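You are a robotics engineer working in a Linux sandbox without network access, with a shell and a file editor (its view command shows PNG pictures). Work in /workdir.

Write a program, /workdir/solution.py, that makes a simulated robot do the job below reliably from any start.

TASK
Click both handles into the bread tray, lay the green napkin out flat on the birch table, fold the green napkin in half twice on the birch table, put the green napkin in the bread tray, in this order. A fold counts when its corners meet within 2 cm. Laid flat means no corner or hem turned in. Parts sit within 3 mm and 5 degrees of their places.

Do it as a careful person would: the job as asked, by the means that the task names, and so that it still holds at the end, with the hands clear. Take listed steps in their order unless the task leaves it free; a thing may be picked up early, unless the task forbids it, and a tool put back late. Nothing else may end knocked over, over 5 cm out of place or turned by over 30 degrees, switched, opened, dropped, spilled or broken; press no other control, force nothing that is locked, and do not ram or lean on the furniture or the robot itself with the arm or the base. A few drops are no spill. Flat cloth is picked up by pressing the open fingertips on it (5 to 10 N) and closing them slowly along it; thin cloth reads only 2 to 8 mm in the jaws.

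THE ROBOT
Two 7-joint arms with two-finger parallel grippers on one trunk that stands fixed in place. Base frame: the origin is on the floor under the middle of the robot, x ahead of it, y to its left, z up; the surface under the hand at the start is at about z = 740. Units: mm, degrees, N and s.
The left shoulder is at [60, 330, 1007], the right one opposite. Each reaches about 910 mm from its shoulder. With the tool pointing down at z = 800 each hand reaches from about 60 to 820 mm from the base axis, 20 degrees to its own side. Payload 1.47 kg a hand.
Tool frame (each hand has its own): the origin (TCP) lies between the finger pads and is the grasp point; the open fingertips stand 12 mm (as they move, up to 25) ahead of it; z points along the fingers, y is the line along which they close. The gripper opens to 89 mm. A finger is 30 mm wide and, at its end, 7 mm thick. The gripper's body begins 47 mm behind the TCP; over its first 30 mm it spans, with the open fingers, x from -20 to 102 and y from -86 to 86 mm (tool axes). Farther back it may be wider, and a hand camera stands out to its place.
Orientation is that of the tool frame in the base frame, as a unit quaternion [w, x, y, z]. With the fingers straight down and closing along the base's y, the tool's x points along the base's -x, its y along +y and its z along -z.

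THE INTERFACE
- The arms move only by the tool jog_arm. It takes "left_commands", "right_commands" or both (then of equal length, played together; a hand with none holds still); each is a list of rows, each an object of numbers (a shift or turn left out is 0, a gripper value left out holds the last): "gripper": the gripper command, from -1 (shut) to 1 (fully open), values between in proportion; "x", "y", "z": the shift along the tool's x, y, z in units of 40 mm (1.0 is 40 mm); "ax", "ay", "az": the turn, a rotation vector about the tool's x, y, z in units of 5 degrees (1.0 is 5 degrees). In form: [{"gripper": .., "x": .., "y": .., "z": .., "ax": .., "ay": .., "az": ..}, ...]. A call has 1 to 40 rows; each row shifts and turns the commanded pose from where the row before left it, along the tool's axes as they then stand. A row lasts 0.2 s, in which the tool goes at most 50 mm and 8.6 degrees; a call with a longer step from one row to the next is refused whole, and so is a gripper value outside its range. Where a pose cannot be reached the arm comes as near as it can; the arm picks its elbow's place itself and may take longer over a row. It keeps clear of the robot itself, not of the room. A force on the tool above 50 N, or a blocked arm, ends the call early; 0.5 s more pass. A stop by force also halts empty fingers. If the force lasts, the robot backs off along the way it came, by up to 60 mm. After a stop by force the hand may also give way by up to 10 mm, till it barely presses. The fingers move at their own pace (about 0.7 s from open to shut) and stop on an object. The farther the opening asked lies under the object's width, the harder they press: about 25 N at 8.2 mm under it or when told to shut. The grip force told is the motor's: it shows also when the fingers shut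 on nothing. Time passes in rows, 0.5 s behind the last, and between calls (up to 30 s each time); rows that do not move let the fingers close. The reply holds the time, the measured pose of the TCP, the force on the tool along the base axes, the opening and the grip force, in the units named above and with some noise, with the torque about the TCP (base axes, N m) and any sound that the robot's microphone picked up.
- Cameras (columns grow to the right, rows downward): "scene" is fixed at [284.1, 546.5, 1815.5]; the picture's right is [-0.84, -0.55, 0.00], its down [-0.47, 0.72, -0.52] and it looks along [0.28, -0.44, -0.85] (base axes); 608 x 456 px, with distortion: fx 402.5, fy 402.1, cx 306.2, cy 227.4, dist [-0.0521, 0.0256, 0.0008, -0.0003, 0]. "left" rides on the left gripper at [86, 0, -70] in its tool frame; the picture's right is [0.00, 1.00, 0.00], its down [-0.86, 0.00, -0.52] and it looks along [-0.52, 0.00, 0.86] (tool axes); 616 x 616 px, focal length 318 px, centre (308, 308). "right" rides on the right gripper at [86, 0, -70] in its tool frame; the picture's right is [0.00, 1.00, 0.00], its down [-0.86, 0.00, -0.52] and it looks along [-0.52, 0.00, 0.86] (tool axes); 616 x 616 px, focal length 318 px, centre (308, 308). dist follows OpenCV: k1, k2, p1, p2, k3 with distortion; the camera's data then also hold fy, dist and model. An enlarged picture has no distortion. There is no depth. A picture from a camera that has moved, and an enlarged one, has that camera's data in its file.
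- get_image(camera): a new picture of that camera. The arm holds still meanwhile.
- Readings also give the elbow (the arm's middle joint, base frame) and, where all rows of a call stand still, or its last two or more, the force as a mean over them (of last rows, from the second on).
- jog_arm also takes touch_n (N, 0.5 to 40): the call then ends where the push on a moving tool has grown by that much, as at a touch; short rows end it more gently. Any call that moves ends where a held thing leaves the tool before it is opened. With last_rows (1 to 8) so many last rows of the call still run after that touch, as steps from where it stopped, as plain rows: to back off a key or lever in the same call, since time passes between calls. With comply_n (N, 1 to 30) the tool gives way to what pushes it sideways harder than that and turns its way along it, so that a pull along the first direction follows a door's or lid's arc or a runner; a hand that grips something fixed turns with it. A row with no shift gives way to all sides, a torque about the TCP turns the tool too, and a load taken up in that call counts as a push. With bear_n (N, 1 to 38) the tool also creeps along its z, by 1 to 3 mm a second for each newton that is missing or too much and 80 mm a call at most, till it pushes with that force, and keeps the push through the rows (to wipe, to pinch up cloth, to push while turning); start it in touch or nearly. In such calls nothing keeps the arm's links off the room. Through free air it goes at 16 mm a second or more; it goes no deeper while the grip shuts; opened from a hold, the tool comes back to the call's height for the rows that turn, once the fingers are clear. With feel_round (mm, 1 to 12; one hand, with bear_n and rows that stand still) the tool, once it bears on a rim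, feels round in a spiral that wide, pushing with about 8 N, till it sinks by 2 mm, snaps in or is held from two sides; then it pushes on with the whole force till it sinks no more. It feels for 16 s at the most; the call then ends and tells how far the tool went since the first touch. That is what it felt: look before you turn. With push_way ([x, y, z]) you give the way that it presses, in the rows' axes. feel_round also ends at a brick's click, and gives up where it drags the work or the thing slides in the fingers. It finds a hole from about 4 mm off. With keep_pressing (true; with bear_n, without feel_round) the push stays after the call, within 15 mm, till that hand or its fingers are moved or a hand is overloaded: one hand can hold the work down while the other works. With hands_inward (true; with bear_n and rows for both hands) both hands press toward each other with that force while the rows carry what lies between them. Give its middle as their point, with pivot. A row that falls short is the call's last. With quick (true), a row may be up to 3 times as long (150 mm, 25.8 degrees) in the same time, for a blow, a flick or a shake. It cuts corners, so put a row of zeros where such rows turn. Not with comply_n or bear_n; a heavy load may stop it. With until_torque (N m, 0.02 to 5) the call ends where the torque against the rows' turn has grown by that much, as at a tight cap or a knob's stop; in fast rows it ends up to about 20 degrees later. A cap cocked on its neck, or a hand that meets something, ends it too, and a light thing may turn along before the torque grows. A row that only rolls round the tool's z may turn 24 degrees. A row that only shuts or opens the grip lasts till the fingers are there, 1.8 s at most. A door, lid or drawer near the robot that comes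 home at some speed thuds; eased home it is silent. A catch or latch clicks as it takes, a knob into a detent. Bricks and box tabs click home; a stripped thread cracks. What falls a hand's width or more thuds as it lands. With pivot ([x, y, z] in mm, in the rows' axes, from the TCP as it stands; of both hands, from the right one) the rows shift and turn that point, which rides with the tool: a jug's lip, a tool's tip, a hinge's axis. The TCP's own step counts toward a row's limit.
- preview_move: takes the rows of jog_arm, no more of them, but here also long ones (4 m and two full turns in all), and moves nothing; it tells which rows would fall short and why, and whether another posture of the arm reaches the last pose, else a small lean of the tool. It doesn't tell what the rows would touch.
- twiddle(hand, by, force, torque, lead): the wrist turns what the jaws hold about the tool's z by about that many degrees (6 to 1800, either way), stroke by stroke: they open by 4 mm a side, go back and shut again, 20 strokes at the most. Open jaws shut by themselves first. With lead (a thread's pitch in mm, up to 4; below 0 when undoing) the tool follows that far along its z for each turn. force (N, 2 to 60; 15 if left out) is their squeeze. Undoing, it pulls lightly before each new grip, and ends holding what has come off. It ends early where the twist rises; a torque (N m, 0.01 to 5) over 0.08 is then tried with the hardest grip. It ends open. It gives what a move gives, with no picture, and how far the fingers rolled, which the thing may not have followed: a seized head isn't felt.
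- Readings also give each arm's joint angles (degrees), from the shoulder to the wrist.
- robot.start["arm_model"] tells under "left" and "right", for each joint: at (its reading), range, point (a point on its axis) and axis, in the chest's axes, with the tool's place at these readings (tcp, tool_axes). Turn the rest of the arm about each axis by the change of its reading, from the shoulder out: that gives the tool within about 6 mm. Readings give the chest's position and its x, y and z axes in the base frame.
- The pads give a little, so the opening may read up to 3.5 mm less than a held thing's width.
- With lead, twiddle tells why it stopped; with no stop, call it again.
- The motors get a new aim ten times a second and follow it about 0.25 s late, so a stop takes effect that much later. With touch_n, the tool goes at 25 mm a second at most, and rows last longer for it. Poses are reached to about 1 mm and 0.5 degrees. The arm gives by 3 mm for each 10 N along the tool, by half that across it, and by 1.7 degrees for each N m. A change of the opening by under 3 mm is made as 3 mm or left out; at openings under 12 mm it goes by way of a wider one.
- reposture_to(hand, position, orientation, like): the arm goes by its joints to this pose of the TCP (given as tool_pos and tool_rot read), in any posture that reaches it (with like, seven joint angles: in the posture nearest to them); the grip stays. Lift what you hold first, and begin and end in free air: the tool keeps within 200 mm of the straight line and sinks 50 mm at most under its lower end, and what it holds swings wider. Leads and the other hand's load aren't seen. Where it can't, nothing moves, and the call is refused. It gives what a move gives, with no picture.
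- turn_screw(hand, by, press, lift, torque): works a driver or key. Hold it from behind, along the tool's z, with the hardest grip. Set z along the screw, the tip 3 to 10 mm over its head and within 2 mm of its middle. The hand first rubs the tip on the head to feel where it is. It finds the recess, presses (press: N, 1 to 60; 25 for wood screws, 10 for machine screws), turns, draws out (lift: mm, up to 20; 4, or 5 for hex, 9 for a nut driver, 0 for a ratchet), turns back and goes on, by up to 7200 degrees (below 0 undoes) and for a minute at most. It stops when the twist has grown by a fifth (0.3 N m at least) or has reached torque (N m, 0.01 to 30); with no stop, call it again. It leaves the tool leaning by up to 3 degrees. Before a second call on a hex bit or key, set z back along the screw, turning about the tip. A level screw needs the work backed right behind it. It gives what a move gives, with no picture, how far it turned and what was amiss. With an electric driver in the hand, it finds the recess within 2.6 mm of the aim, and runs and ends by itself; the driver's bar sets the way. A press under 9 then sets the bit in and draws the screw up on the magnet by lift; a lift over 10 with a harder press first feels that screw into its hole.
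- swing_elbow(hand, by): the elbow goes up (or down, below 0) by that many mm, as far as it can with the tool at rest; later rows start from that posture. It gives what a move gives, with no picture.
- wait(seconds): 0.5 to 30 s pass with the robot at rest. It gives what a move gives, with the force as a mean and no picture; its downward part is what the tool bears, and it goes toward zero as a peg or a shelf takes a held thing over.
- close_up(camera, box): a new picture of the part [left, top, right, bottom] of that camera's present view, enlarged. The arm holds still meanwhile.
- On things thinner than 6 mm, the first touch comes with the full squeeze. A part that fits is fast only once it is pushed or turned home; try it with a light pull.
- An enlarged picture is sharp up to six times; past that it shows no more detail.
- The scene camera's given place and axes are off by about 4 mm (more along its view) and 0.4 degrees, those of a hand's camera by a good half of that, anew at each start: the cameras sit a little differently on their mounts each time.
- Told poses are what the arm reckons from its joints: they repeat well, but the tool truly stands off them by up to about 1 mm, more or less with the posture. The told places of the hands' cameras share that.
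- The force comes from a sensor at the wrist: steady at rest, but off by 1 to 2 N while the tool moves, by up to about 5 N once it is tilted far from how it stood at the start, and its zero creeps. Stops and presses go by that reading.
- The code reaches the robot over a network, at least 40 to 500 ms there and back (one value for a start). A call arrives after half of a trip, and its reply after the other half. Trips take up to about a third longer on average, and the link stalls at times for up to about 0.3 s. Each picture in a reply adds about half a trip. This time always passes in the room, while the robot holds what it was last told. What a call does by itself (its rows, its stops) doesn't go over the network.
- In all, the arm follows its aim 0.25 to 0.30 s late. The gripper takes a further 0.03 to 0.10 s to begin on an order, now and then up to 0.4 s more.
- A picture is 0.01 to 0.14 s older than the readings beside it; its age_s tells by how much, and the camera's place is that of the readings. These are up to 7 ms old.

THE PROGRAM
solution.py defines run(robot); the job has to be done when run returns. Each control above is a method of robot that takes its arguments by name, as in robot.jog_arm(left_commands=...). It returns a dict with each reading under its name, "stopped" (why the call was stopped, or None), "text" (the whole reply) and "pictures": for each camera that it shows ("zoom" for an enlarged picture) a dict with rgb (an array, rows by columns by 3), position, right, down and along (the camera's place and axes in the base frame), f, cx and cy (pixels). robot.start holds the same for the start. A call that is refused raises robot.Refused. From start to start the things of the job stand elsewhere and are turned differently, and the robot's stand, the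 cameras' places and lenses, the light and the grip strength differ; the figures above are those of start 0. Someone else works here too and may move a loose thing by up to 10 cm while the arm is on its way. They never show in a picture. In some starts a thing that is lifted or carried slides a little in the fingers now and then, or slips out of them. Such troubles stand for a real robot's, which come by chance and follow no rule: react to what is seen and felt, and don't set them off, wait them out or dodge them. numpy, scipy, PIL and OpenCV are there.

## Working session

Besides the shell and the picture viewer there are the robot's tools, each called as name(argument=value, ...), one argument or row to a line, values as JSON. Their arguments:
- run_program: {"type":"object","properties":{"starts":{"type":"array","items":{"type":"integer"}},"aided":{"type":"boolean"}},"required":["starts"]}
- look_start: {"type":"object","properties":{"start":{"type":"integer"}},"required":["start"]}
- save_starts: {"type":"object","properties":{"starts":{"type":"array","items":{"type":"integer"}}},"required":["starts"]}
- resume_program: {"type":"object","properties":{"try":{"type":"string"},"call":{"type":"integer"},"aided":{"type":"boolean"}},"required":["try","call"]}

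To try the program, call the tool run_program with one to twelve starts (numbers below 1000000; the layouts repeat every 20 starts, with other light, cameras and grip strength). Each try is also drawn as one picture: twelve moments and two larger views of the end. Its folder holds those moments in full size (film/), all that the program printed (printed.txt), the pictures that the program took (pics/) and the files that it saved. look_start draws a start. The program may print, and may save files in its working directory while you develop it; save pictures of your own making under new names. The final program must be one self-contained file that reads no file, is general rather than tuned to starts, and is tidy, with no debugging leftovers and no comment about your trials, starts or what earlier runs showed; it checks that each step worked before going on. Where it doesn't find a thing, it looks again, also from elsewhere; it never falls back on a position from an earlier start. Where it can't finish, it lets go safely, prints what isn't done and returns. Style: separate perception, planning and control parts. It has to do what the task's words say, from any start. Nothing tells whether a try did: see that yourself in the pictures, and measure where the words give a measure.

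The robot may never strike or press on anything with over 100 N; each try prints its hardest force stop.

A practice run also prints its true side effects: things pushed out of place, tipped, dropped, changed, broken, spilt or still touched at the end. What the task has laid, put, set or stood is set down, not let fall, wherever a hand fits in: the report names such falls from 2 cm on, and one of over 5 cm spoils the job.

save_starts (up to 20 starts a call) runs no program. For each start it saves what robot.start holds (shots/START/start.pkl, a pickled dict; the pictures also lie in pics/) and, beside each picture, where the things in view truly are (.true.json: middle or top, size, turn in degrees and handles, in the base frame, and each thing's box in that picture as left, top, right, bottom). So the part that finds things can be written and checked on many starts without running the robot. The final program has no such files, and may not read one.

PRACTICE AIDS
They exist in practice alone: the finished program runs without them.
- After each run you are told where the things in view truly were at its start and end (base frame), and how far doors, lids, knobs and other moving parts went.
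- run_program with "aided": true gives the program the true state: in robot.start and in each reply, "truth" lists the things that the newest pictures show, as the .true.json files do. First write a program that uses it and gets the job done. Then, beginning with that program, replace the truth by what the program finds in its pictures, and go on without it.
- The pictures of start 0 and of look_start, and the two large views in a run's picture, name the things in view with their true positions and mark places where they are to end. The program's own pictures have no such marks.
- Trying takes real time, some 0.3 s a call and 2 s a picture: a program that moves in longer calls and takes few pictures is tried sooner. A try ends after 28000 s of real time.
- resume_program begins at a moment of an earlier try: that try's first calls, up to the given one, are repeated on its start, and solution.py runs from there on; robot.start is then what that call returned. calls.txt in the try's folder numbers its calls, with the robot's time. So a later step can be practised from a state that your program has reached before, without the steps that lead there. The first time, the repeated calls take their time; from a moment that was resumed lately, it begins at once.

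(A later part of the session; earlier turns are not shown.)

```bash
cd /workdir && sed -n 1,125p parts/11_see_parts.py
```

```text
def handle_spheres():
    """The handle as spheres (along the bar, across it, toward the pegs, radius)."""
    bend, spheres = 12.5, []
    for side in (-1, 1):
        leg = side * PEG_SPACING / 2
        spheres += [(side * b, 0, 0, 4) for b in np.arange(0, abs(leg) - bend, 1.5)]
        spheres += [(leg - side * bend * (1 - math.sin(a)), 0, bend * (1 - math.cos(a)), 4)
                    for a in np.linspace(0, math.pi / 2, 14)]
        spheres += [(leg, 0, p, 4) for p in np.arange(bend + 1.5, PEG_TIP - 4, 1.5)]
        rings = ((5., COLLAR - 3), (5., COLLAR - 1), (3., PEG_TIP - 1.4), (2.6, PEG_TIP - 1))
        spheres += [(leg + radius * math.cos(a), radius * math.sin(a), p, 1.)
                    for a in np.linspace(0, 2 * math.pi, 24, endpoint=False) for radius, p in rings]
    return np.array(spheres, float)


WHOLE_HANDLE = handle_spheres()
SEATED_HANDLE = WHOLE_HANDLE[WHOLE_HANDLE[:, 2] + WHOLE_HANDLE[:, 3] < COLLAR + .1]


@dataclass
class Handle:
    """A handle's pose: the middle of its bar and its axes (along the bar, across, to the pegs)."""
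    bar: np.ndarray
    axes: np.ndarray
    shape: np.ndarray       # the spheres that can be seen
    miss: float = 0.        # how badly the pose fits the pictures, in mm

    def points(self, local):
        return self.bar + np.asarray(local, float) @ self.axes.T

    def corners(self):
        return self.points([(b, 0, p) for b in (-48, 48) for p in (-6, PEG_TIP + 2)])

    @property
    def tilt(self):
        return angle_between(self.axes[:, 2], [0, 0, -1])


def seated_handle(xy, level, yaw):
    """A handle that stands on its collars on a level."""
    return Handle(np.r_[xy[:2], level + COLLAR], tool_axes(pose(xy, level, yaw)), SEATED_HANDLE)


def brass_patches(picture):
    """Masks of the brass things, the largest first."""
    soft = cv2.GaussianBlur(picture.rgb.astype(np.float32), (0, 0), .7) + 7.
    gold = np.log(np.sqrt(soft[..., 0] * soft[..., 1]) / soft[..., 2])
    gold -= np.median(gold[picture.wood]) if picture.wood.sum() > 2000 else .45
    brass = ndimage.binary_closing(gold > .27, np.ones((3, 3)))
    labels, count = ndimage.label(ndimage.binary_dilation(brass, iterations=3))     # bridges the glints
    seeds = ndimage.sum(gold > .6, labels, range(1, count + 1))
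    return [ndimage.binary_fill_holes(brass & (labels == k + 1)) for k in np.argsort(-seeds) if seeds[k] > 40]


def patch_place(picture, patch, level):
    return picture.on_level(np.argwhere(patch)[:, ::-1], level).mean(0)


class BrassView:
    """The rays that graze the brass in one picture, away from the dark fingers."""

    def __init__(self, picture, patches):
        self.picture = picture
        self.mask = np.any(patches, 0) if patches else np.zeros(picture.rgb.shape[:2], bool)
        self.gaps = cv2.distanceTransform((~self.mask).astype(np.uint8), cv2.DIST_L2, 3)
        darkest = ndimage.minimum_filter(picture.brightness, 5)
        lit = darkest > .2 * np.percentile(picture.brightness, 80)
        pixels = np.vstack([np.argwhere(np.diff(self.mask, axis=0) & lit[1:])[:, ::-1] + [0, .5],
                            np.argwhere(np.diff(self.mask, axis=1) & lit[:, 1:])[:, ::-1] + [.5, 0]])
        rays = picture.rays(np.random.default_rng(0).permutation(pixels)[:400])
        self.rays = rays / np.linalg.norm(rays, axis=1, keepdims=True)

    def clearance(self, handle):
        """How far each ray passes from the handle's surface."""
        centres = handle.points(handle.shape[:, :3]) - self.picture.position
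        aside = np.sqrt(np.maximum((centres ** 2).sum(1) - (self.rays @ centres.T) ** 2, 0))
        return (aside - handle.shape[:, 3]).min(1)

    def share_seen(self, handle):
        """The share of the handle that falls on brass."""
        points = handle.points(handle.shape[handle.shape[:, 3] == 4, :3])
        gaps = ndimage.map_coordinates(self.gaps, self.picture.pixels(points)[:, ::-1].T, order=0, cval=1e3)
        return float(np.mean(gaps * distance(handle.bar, self.picture.position) / self.picture.focal < 3.))


def view_near(picture, guess, reach=14.):
    """The view of the brass that lies within reach of a guess."""
    views = [BrassView(picture, [patch]) for patch in brass_patches(picture)]
    view = BrassView(picture, [v.mask for v in views if len(v.rays) and np.mean(v.clearance(guess) < reach) > .25])
    view.rays = view.rays[view.clearance(guess) < reach]
    return view


def fit_handle(views, guess, shift=(20., 20., 20.), turn=(20., 20., 20.), rounds=30, scales=(6., 1.5, .5)):
    """The pose near the guess that fits the views; shift and turn say how sure the guess is."""
    spread = np.r_[shift, turn, .3]     # the last is how much too thin the brass looks

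    def moved(x):
        turned = guess.axes @ Rotation.from_rotvec(x[3:6], degrees=True).as_matrix()
        return Handle(guess.bar + guess.axes @ x[:3], turned, guess.shape)

    def misses(x):
        return np.concatenate([view.clearance(moved(x)) for view in views]) + x[6]

    def residuals(x, scale):
        miss = misses(x)
        return np.r_[np.sign(miss) * np.sqrt(np.log1p((miss / scale) ** 2)), 2 * x / spread]

    x = np.zeros(7)
    if sum(len(view.rays) for view in views) < 40:
        return Handle(guess.bar, guess.axes, guess.shape, math.inf)
    for scale in scales:
        x = least_squares(residuals, x, args=(scale,), x_scale=np.minimum(spread, 1.), max_nfev=rounds, xtol=1e-4).x
    handle = moved(x)
    unseen = 1 - np.mean([view.share_seen(handle) for view in views])
    miss = np.clip(misses(x), -5., 5.)
    handle.miss = float(np.mean(np.maximum(miss, -miss / 3)) + 5 * unseen)
    return handle


def seated_in(picture, patch, level):
    """The handle that the patch shows, if it stands on its collars on this level."""
    middle, along, _ = fit_line(picture.on_level(np.argwhere(patch)[:, ::-1], level + COLLAR - 8))
    guess = seated_handle(middle, level, heading(along))
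    handle = fit_handle([BrassView(picture, [patch])], guess, (20, 20, 1.5), (1, 1, 20))
```

```bash
cd /workdir && sed -n 125,231p parts/11_see_parts.py; ls runs/040_start3 | head -50 | tr '\n' ' '; grep -il "someone\|moved\|nudge" runs/*/*.txt | head; cat dev/mock.py | head -60
```

```text
    handle = fit_handle([BrassView(picture, [patch])], guess, (20, 20, 1.5), (1, 1, 20))
    return handle if handle.miss < .8 else None


def held_handle(picture, tcp, axes):
    """The handle whose bar is in the fingers; it may have slid along them."""
    guesses = [Handle(tcp + slid * axes[:, 2], axes, WHOLE_HANDLE) for slid in (0., 8., 16.)]
    view = view_near(picture, guesses[1])
    return min((fit_handle([view], guess, (12, 3, 8), (10, 2, .6), scales=(2., .5)) for guess in guesses),
               key=lambda handle: handle.miss)


def loose_handle(views):
    """The pose of a handle that lies or stands in any way, from views of it alone."""
    spots = [(view.picture.position, unit(view.rays.mean(0))) for view in views]
    planes = [np.eye(3) - np.outer(ray, ray) for _, ray in spots]
    middle = np.linalg.solve(sum(planes), sum(plane @ eye for plane, (eye, _) in zip(planes, spots)))
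    guesses = [tool_axes(pose(middle, 0, yaw, lean * direction(yaw + 90)))
               for lean, yaws in ((90, range(0, 360, 30)), (0, range(0, 180, 30))) for yaw in yaws]
    fits = [fit_handle(views, Handle(middle - 20 * axes[:, 2], axes, WHOLE_HANDLE), (30, 30, 30), (60, 60, 60), 12)
            for axes in guesses]
    return fit_handle(views, min(fits, key=lambda handle: handle.miss))


@dataclass
class Tray:
    """The tray's middle, and the direction from its right end wall to its left one."""
    middle: np.ndarray
    along: np.ndarray

    def socket(self, end):
        """The middle between the two holes of the right (-1) or left (1) end wall."""
        return self.middle + end * SOCKET_OFFSET * self.along

    def local(self, xy):
        """A place as seen from the middle: toward the left end wall, and toward the near wall."""
        return (np.asarray(xy)[..., :2] - self.middle) @ np.c_[self.along, left_of(self.along)]

    def depth(self, xy):
        """How far a place lies inside the tray's outline (below 0: outside)."""
        return (np.array(TRAY_SIZE) / 2 - np.abs(self.local(xy))).min(-1)


def find_tray(picture, near, reach=220.):
    """The dark rectangle of the tray's size within reach of a place, or None."""
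    light = np.log(picture.brightness)
    half = np.array(TRAY_SIZE) / 2

    def search(middle, angles, reach, step):
        best = (-1., None)
        offsets = np.arange(-reach - half[0] - 20, reach + half[0] + 20, step)
        u, v = np.meshgrid(offsets, offsets, indexing="ij")
        for angle in angles:
            along = direction(angle)
            xy = middle + u[..., None] * along + v[..., None] * left_of(along)
            top = picture.sample(light, xy, RIM)
            sides = []
            for k in (0, 1):
                for side in (1, -1):
                    rim, near_out, far_out = (np.roll(top, -side * round((half[k] + out) / step), k)
                                              for out in (-4, 4, 18))
                    rise = np.clip(near_out - rim, 0, .45) - np.clip(far_out - near_out, 0, .3) * (far_out > 0)
                    sides.append(ndimage.uniform_filter1d(rise * (rim > 0), int(2 * half[1 - k] / step), axis=1 - k))
            score = np.mean(sides, 0) * (np.maximum(abs(u), abs(v)) <= reach)
            peak = np.unravel_index(np.argmax(score), score.shape)
            if score[peak] > best[0]:
                best = (score[peak], Tray(xy[peak], along))
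        return best

    _, rough = search(np.asarray(near, float), np.arange(50., 131., 2.), reach, 3.)
    score, tray = search(rough.middle, heading(rough.along) + np.arange(-2., 2.1, .5), 8., 1.)
    return tray if score > .11 else None


def find_hole(picture, near, reach):
    """The pixel of the dark hole in the rim within reach of a place, or None."""
    step = .25
    offsets = np.arange(-reach - 8, reach + 8, step)
    xy = near + np.dstack(np.meshgrid(offsets, offsets, indexing="ij"))
    light = np.log(picture.sample(picture.brightness, xy, RIM) + 1.)
    radius = np.hypot(*np.meshgrid(*[np.arange(-7, 7.1, step)] * 2))
    disc, ring = radius < 3.8, (radius > 5.4) & (radius < 7.)
    score = cv2.filter2D(light, -1, (ring / ring.sum() - disc / disc.sum()).astype(np.float32))
    score[np.linalg.norm(xy - near, axis=2) > reach] = 0
    peak = np.unravel_index(np.argmax(score), score.shape)
    away = np.linalg.norm(xy - xy[peak], axis=2)
    inside, around = np.median(light[away < 3]), np.percentile(light[(away > 5.4) & (away < 7)], 30)
    if around - inside < .35:
        return None
    weight = np.clip((np.exp(around) - np.exp(light)) / (np.exp(around) - np.exp(inside)) * 3 - 1, 0, 1) * (away < 6)
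    return picture.pixels(np.r_[(xy * weight[..., None]).sum((0, 1)) / weight.sum(), RIM])


def find_socket(picture, middle, across, reach=24.):
    """The middle (x, y, z) and direction of the pair of holes near a place, or None.

    The holes' known spacing gives their distance from the camera."""
    pixels = [find_hole(picture, middle + side * PEG_SPACING / 2 * across, reach) for side in (-1, 1)]
    if any(p is None for p in pixels):
        return None
    holes = np.c_[picture.on_level(pixels, RIM), [RIM, RIM]]
    scale = PEG_SPACING / distance(*holes)
    if abs(scale - 1) > .06:
        return None
    return picture.position + scale * (holes.mean(0) - picture.position), unit((holes[1] - holes[0])[:2])


c01.pkl c01.png c02.pkl c02.png c03.pkl c03.png c04.pkl c04.png c05.pkl c05.png c06.pkl c06.png c07.pkl c07.png c08.pkl c08.png c09.pkl c09.png c10.pkl c10.png c11.pkl c11.png c12.pkl c12.png c13.pkl c13.png c14.pkl c14.png c15.pkl c15.png c16.pkl c16.png c17.pkl c17.png c18.pkl c18.png c19.pkl c19.png c20.pkl c20.png calls.txt film film.png log.txt pics printed.txt s01_l_f1_2.png s02_l_f1_3.png solution.py runs/005_start1/printed.txt
runs/005_start2/printed.txt
runs/005_start7/printed.txt
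runs/017_start4/log.txt
"""Kinematic stand-in for the robot: catches coding errors only."""
import sys, os, pickle, numpy as np, cv2, importlib.util
from scipy.spatial.transform import Rotation as Ro
spec=importlib.util.spec_from_file_location('sol','/workdir/solution.py'); S=importlib.util.module_from_spec(spec); sys.modules['sol']=S; spec.loader.exec_module(S)
class Mock:
    class Refused(Exception): pass
    def __init__(s, shapes, start=1):
        s.start=pickle.load(open(f'/workdir/shots/{start}/start.pkl','rb')); s.r=dict(s.start); s.shapes=shapes; s.k=-1; s.t=0
        s.P={h:np.array(s.r[h+'_tool_pos']) for h in S.HANDS}
        s.R={h:Ro.from_quat(np.roll(s.r[h+'_tool_rot'],-1)).as_matrix() for h in S.HANDS}
        s.gap={h:88.9 for h in S.HANDS}; s.j7={h:s.r[h+'_joint angles'][6] for h in S.HANDS}
    def out(s,stopped=None,pics={}):
        r=dict(s.r); r['time']=s.t; r['stopped']=stopped; r['pictures']=pics; r['text']=''
        for h in S.HANDS:
            r[h+'_tool_pos']=s.P[h].tolist(); r[h+'_tool_rot']=np.roll(Ro.from_matrix(s.R[h]).as_quat(),1).tolist()
            r[h+'_finger_gap']=s.gap[h]; r[h+'_gripper_force']=25 if s.gap[h]<3 else 0; r[h+'_joint angles']=[0]*6+[s.j7[h]]
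        return r
    def jog_arm(s,left_commands=None,right_commands=None,**kw):
        if left_commands and right_commands: assert len(left_commands)==len(right_commands)
        for h,rows in (('left',left_commands),('right',right_commands)):
            if rows is None: continue
            assert 1<=len(rows)<=40
            if 'touch_n' in kw: rows=rows[:len(rows)//2+1]
            for w in rows:
                d=np.array([w.get(k,0) for k in 'xyz'])*40; a=np.array([w.get('a'+k,0) for k in 'xyz'])*5
                q=3 if kw.get('quick') else 1
                assert np.linalg.norm(d)<=50*q and np.linalg.norm(a)<=8.6*q,(d,a)
                e0=S.easy_yaw(h,s.P[h])
                s.P[h]=s.P[h]+s.R[h]@d; s.R[h]=s.R[h]@Ro.from_rotvec(a,degrees=True).as_matrix()
                s.j7[h]+=(-a[2]-(S.easy_yaw(h,s.P[h])-e0))*(1 if h=='left' else -1)
                if abs(s.j7[h])>172: print('!WRIST',h,s.j7[h])
                z=s.R[h][:,2]; o=s.P[h]-247*z-S.SHOULDER[h]; w_=np.hypot(o@z,np.linalg.norm(o-(o@z)*z)-76)
                if w_>640: print('!REACH',h,s.P[h].round(),round(w_))
                if 'gripper' in w: assert -1<=w['gripper']<=1; s.gap[h]=max(2.,(w['gripper']+1)*44.45)
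            n=len(rows)
        s.t+=.5+.2*n
        return s.out('touch' if 'touch_n' in kw else None)
    def wait(s,seconds): s.t+=seconds; return s.out()
    def render(s,h,box=None):
        R=s.R[h]; d=dict(position=s.P[h]+R@[86,0,-70],right=R[:,1],down=R@[-.856,0,-.517],along=R@[-.517,0,.856],f=318.,cx=308.,cy=308.)
        if box: k=616/(box[2]-box[0]); d.update(f=318*k,cx=(308-box[0])*k,cy=(308-box[1])*k)
        d['rgb']=np.zeros((616,616,3),np.uint8)+np.uint8([200,162,115])
        p=S.Picture(d); sh=np.array(s.shapes[min(s.k,len(s.shapes)-1)],float)
        cv2.fillPoly(d['rgb'],[(p.pixels(np.c_[sh,np.full(len(sh),741)])*16).astype(np.int32)],(70,95,70),cv2.LINE_AA,4)
        return d
    def get_image(s,camera): s.k+=1; return s.out(pics={camera:s.render(camera)})
    def close_up(s,camera,box): return dict(stopped=None,text='',pictures={'zoom':s.render(camera,box)})
def go(shapes,start=1):
    os.makedirs('/workdir/tmp/mock',exist_ok=True); os.chdir('/workdir/tmp/mock'); S.run(Mock(shapes,start))
heap=[[420,220],[600,200],[580,340],[430,350]]
wedge=[[430,390],[330,100],[430,-20],[530,90]]
half=[[660,220],[660,-80],[400,-100],[360,230]]
flat=[[680,240],[680,-100],[340,-100],[340,240]]
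if __name__=='__main__': go([heap,wedge,half,flat])
```

```bash
cd /workdir && head -c 700 runs/005_start1/printed.txt; echo; for s in 1 3 5 14; do echo == $s; grep -E "^(q |> (relay|iron|shake|lay)|!)" runs/040_start$s/log.txt 2>/dev/null | cut -c1-175 | sed 's/\[\[.*\]\]//' | head -24; done; ls -d runs/040*
```

```text
 nap [[407, 346, 741], [475, 445, 744], [465, 454, 743], [597, 286, 741]] open 0.24 top 806.0 sides [120.0, 13.0, 214.0, 199.0]
pinched t=19.0 | l [583.8, 301.9, 766.3, 133.8, 0.4, 0.3] F[-1.2, -0.4, 7.2] gap 4.8 gf 3.5 | r [399.8, -450.4, 1050.1, 179.9, -0.1, 0.1] F[-0.2, -0.2, 0.0] gap 88.8 gf 0.1
hang nap [[465, -14, 892], [417, 5, 773], [456, -64, 884], [491, -53, 1139]] open 0.13 top 1178.0 sides [130.0, 136.0, 258.0, 251.0]
laid nap [[478, -16, 741], [407, 27, 744], [466, -75, 741], [567, -96, 764]] open 0.2 top 804.0 sides [83.0, 118.0, 106.0, 122.0]
pinched t=47.0 | l [549.0, -87.5, 770.6, 155.5, 0.3, -0.3] F[0.8, 0.6, 7.5] gap 3.9 gf 28.1 | r [381.3, -478.3, 1002.9, 123.8, -46.9, 0.
== 1
q  t=76  sides [240. 160. 109. 157.] gaps [28. 15.  9. -1.] waves [22. 65. 43. 30.] cr [168. 142.  34.  55.] bulge 220
q  t=78  sides [271. 183. 106. 158.] gaps [29. 48.  6. -1.] waves [18. 32. 41. 29.] cr [124. 149.  32. 103.] bulge 205
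> shake_out
q  t=103  sides [162. 179. 436. 430.] gaps [ -2.   7.  13. 237.] waves [ 13.  78. 120.  12.] cr [ 17. 132.  16.   0.] bulge 45
> lay 1.0 291.3
q  t=143  sides [220. 120. 235. 491.] gaps [45.  8. -6. 51.] waves [15. 72. 40. 88.] cr [ 71.  14.  18. 139.] bulge 60
> lay -1.0
q  t=174  sides [306. 301. 357. 365.] gaps [ 3.  1. 14. 14.] waves [1. 8. 4. 3.] cr [ 14. 159.  16.  14.] bulge 37
> relay 1.0 pair 1.38 -5 1
> lay 1.0
q  t=223  sides [347. 350. 347. 343.] gaps [ 1.  4.  5. -1.] waves [2. 1. 1. 1.] cr [15. 16. 14. 15.] bulge 16
> relay 1.0 pair 0.97 0 1
> lay 1.0
q  t=270  sides [347. 349. 352. 350.] gaps [ 0.  3. 15.  4.] waves [2. 1. 1. 2.] cr [14. 16. 15. 14.] bulge 16
> iron_corners [2]
q  t=287  sides [351. 348. 352. 354.] gaps [1. 3. 9. 4.] waves [1. 1. 1. 2.] cr [15. 15. 14. 15.] bulge 16
> relay -1.0 pair 0.94 2 1
> lay -1.0
q  t=331  sides [358. 339. 332. 353.] gaps [ 9.  2. -2.  7.] waves [ 1. 10.  1.  1.] cr [15. 15. 14. 20.] bulge 16
> relay -1.0 pair 0.63 90 -1
> lay -1.0
q  t=375  sides [351. 348. 352. 353.] gaps [11.  4.  1.  8.] waves [1. 2. 1. 3.] cr [26. 16. 14. 13.] bulge 16
> iron_corners [0, 3]
q  t=395  sides [352. 355. 354. 353.] gaps [1. 6. 2. 0.] waves [1. 1. 1. 1.] cr [15. 15. 14. 14.] bulge 16
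== 3
q  t=74  sides [281. 129.  86. 217.] gaps [ 63. -10.  -7.  -5.] waves [72. 26. 47. 32.] cr [212.  45.  46.  80.] bulge 272
q  t=76  sides [283. 122.  90. 227.] gaps [ 72. -14.  -6.  -6.] waves [68. 36. 47. 30.] cr [206.  64.  84.  95.] bulge 267
> shake_out
q  t=109  sides [238. 275. 318. 288.] gaps [  6.  75.   0. 113.] waves [ 14. 116. 123.  26.] cr [ 19.  27.  20. 218.] bulge 219
> lay 1.0 318.2
q  t=147  sides [224. 145. 235. 387.] gaps [18.  0. 11.  4.] waves [  5.  89.  98. 107.] cr [ 47.  30.  46. 214.] bulge 80
> lay -1.0
q  t=178  sides [342. 349. 351. 349.] gaps [ 4. -1.  4.  4.] waves [2. 4. 1. 2.] cr [16. 21. 19. 21.] bulge 19
> relay 1.0 pair 1.38 0 1
> lay 1.0
q  t=224  sides [329. 350. 335. 349.] gaps [ 4. -2. -2.  8.] waves [2. 2. 1. 2.] cr [22. 21. 17. 23.] bulge 29
> relay -1.0 pair 0.95 0 -1
> lay -1.0
q  t=270  sides [321. 342. 323. 354.] gaps [ 4. -4. -4.  7.] waves [2. 4. 1. 2.] cr [19. 20. 17. 19.] bulge 21
> relay 1.0 pair 1.03 0 1
> lay 1.0
q  t=314  sides [335. 352. 329. 349.] gaps [ 5.  2.  1. 10.] waves [1. 1. 2. 6.] cr [20. 20. 18. 36.] bulge 30
> relay 1.0 pair 0.89 2 1
> lay 1.0
q  t=362  sides [332. 352. 333. 349.] gaps [ 4.  2.  2. 17.] waves [ 1.  1.  2. 10.] cr [24. 20. 17. 40.] bulge 29
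> relay -1.0 pair 0.73 -3 -1
> lay -1.0
q  t=401  sides [327. 347. 325. 353.] gaps [ 4. -1. -2.  7.] waves [2. 9. 1. 2.] cr [19. 19. 18. 21.] bulge 19
> relay 1.0 pair 0.94 0 1
== 5
q  t=76  sides [255. 160. 149. 171.] gaps [ 7.  9.  3. 19.] waves [11.  7. 47. 22.] cr [121.  40.  40. 230.] bulge 245
q  t=78  sides [251. 158. 157. 170.] gaps [ 3.  8.  3. 25.] waves [13.  8. 46. 59.] cr [159.  48.  33. 202.] bulge 233
> shake_out
q  t=103  sides [451. 567. 360. 469.] gaps [ -1. 305.   7. 225.] waves [95. 32. 31. 26.] cr [ 18.   0. 100.   0.] bulge 169
> lay 1.0 283.5
q  t=141  sides [232. 119. 241. 456.] gaps [ 8.  0. -0. 47.] waves [  1.  61.   9. 110.] cr [ 79.  18.  18. 123.] bulge 93
> lay -1.0
q  t=177  sides [327. 326. 347. 351.] gaps [21. -6.  9.  9.] waves [1. 4. 3. 1.] cr [46. 63. 16. 16.] bulge 19
> relay 1.0 pair 0.46 1 1
> lay 1.0
q  t=230  sides [319. 343. 360. 352.] gaps [ 7. -0. 14.  5.] waves [2. 8. 1. 1.] cr [28. 17. 16. 15.] bulge 17
> relay -1.0 pair 1.04 1 -1
> lay -1.0
q  t=277  sides [308. 346. 362. 347.] gaps [11.  2. 21.  4.] waves [1. 9. 1. 1.] cr [28. 16. 14. 16.] bulge 17
> relay 1.0 pair 0.73 -7 1
> lay 1.0
q  t=314  sides [339. 352. 346. 347.] gaps [ 5. 16. 30.  1.] waves [3. 7. 1. 5.] cr [18. 17. 14. 17.] bulge 17
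> relay 1.0 pair 1.23 2 1
> lay 1.0
q  t=359  sides [320. 352. 318. 347.] gaps [ 1.  1.  2. -1.] waves [3. 2. 1. 5.] cr [18. 17. 15. 15.] bulge 17
> relay -1.0 pair 0.53 94 -1
> lay -1.0
q  t=407  sides [343. 347. 350. 347.] gaps [-1.  5.  9. 28.] waves [ 1.  2. 20.  2.] cr [15. 17. 15. 15.] bulge 17
> relay -1.0 pair 1.18 86 -1
== 14
runs/040_start0
runs/040_start1
runs/040_start10
runs/040_start13
runs/040_start15
runs/040_start16
runs/040_start17
runs/040_start18
runs/040_start19
runs/040_start3
runs/040_start5
runs/040_start6
```

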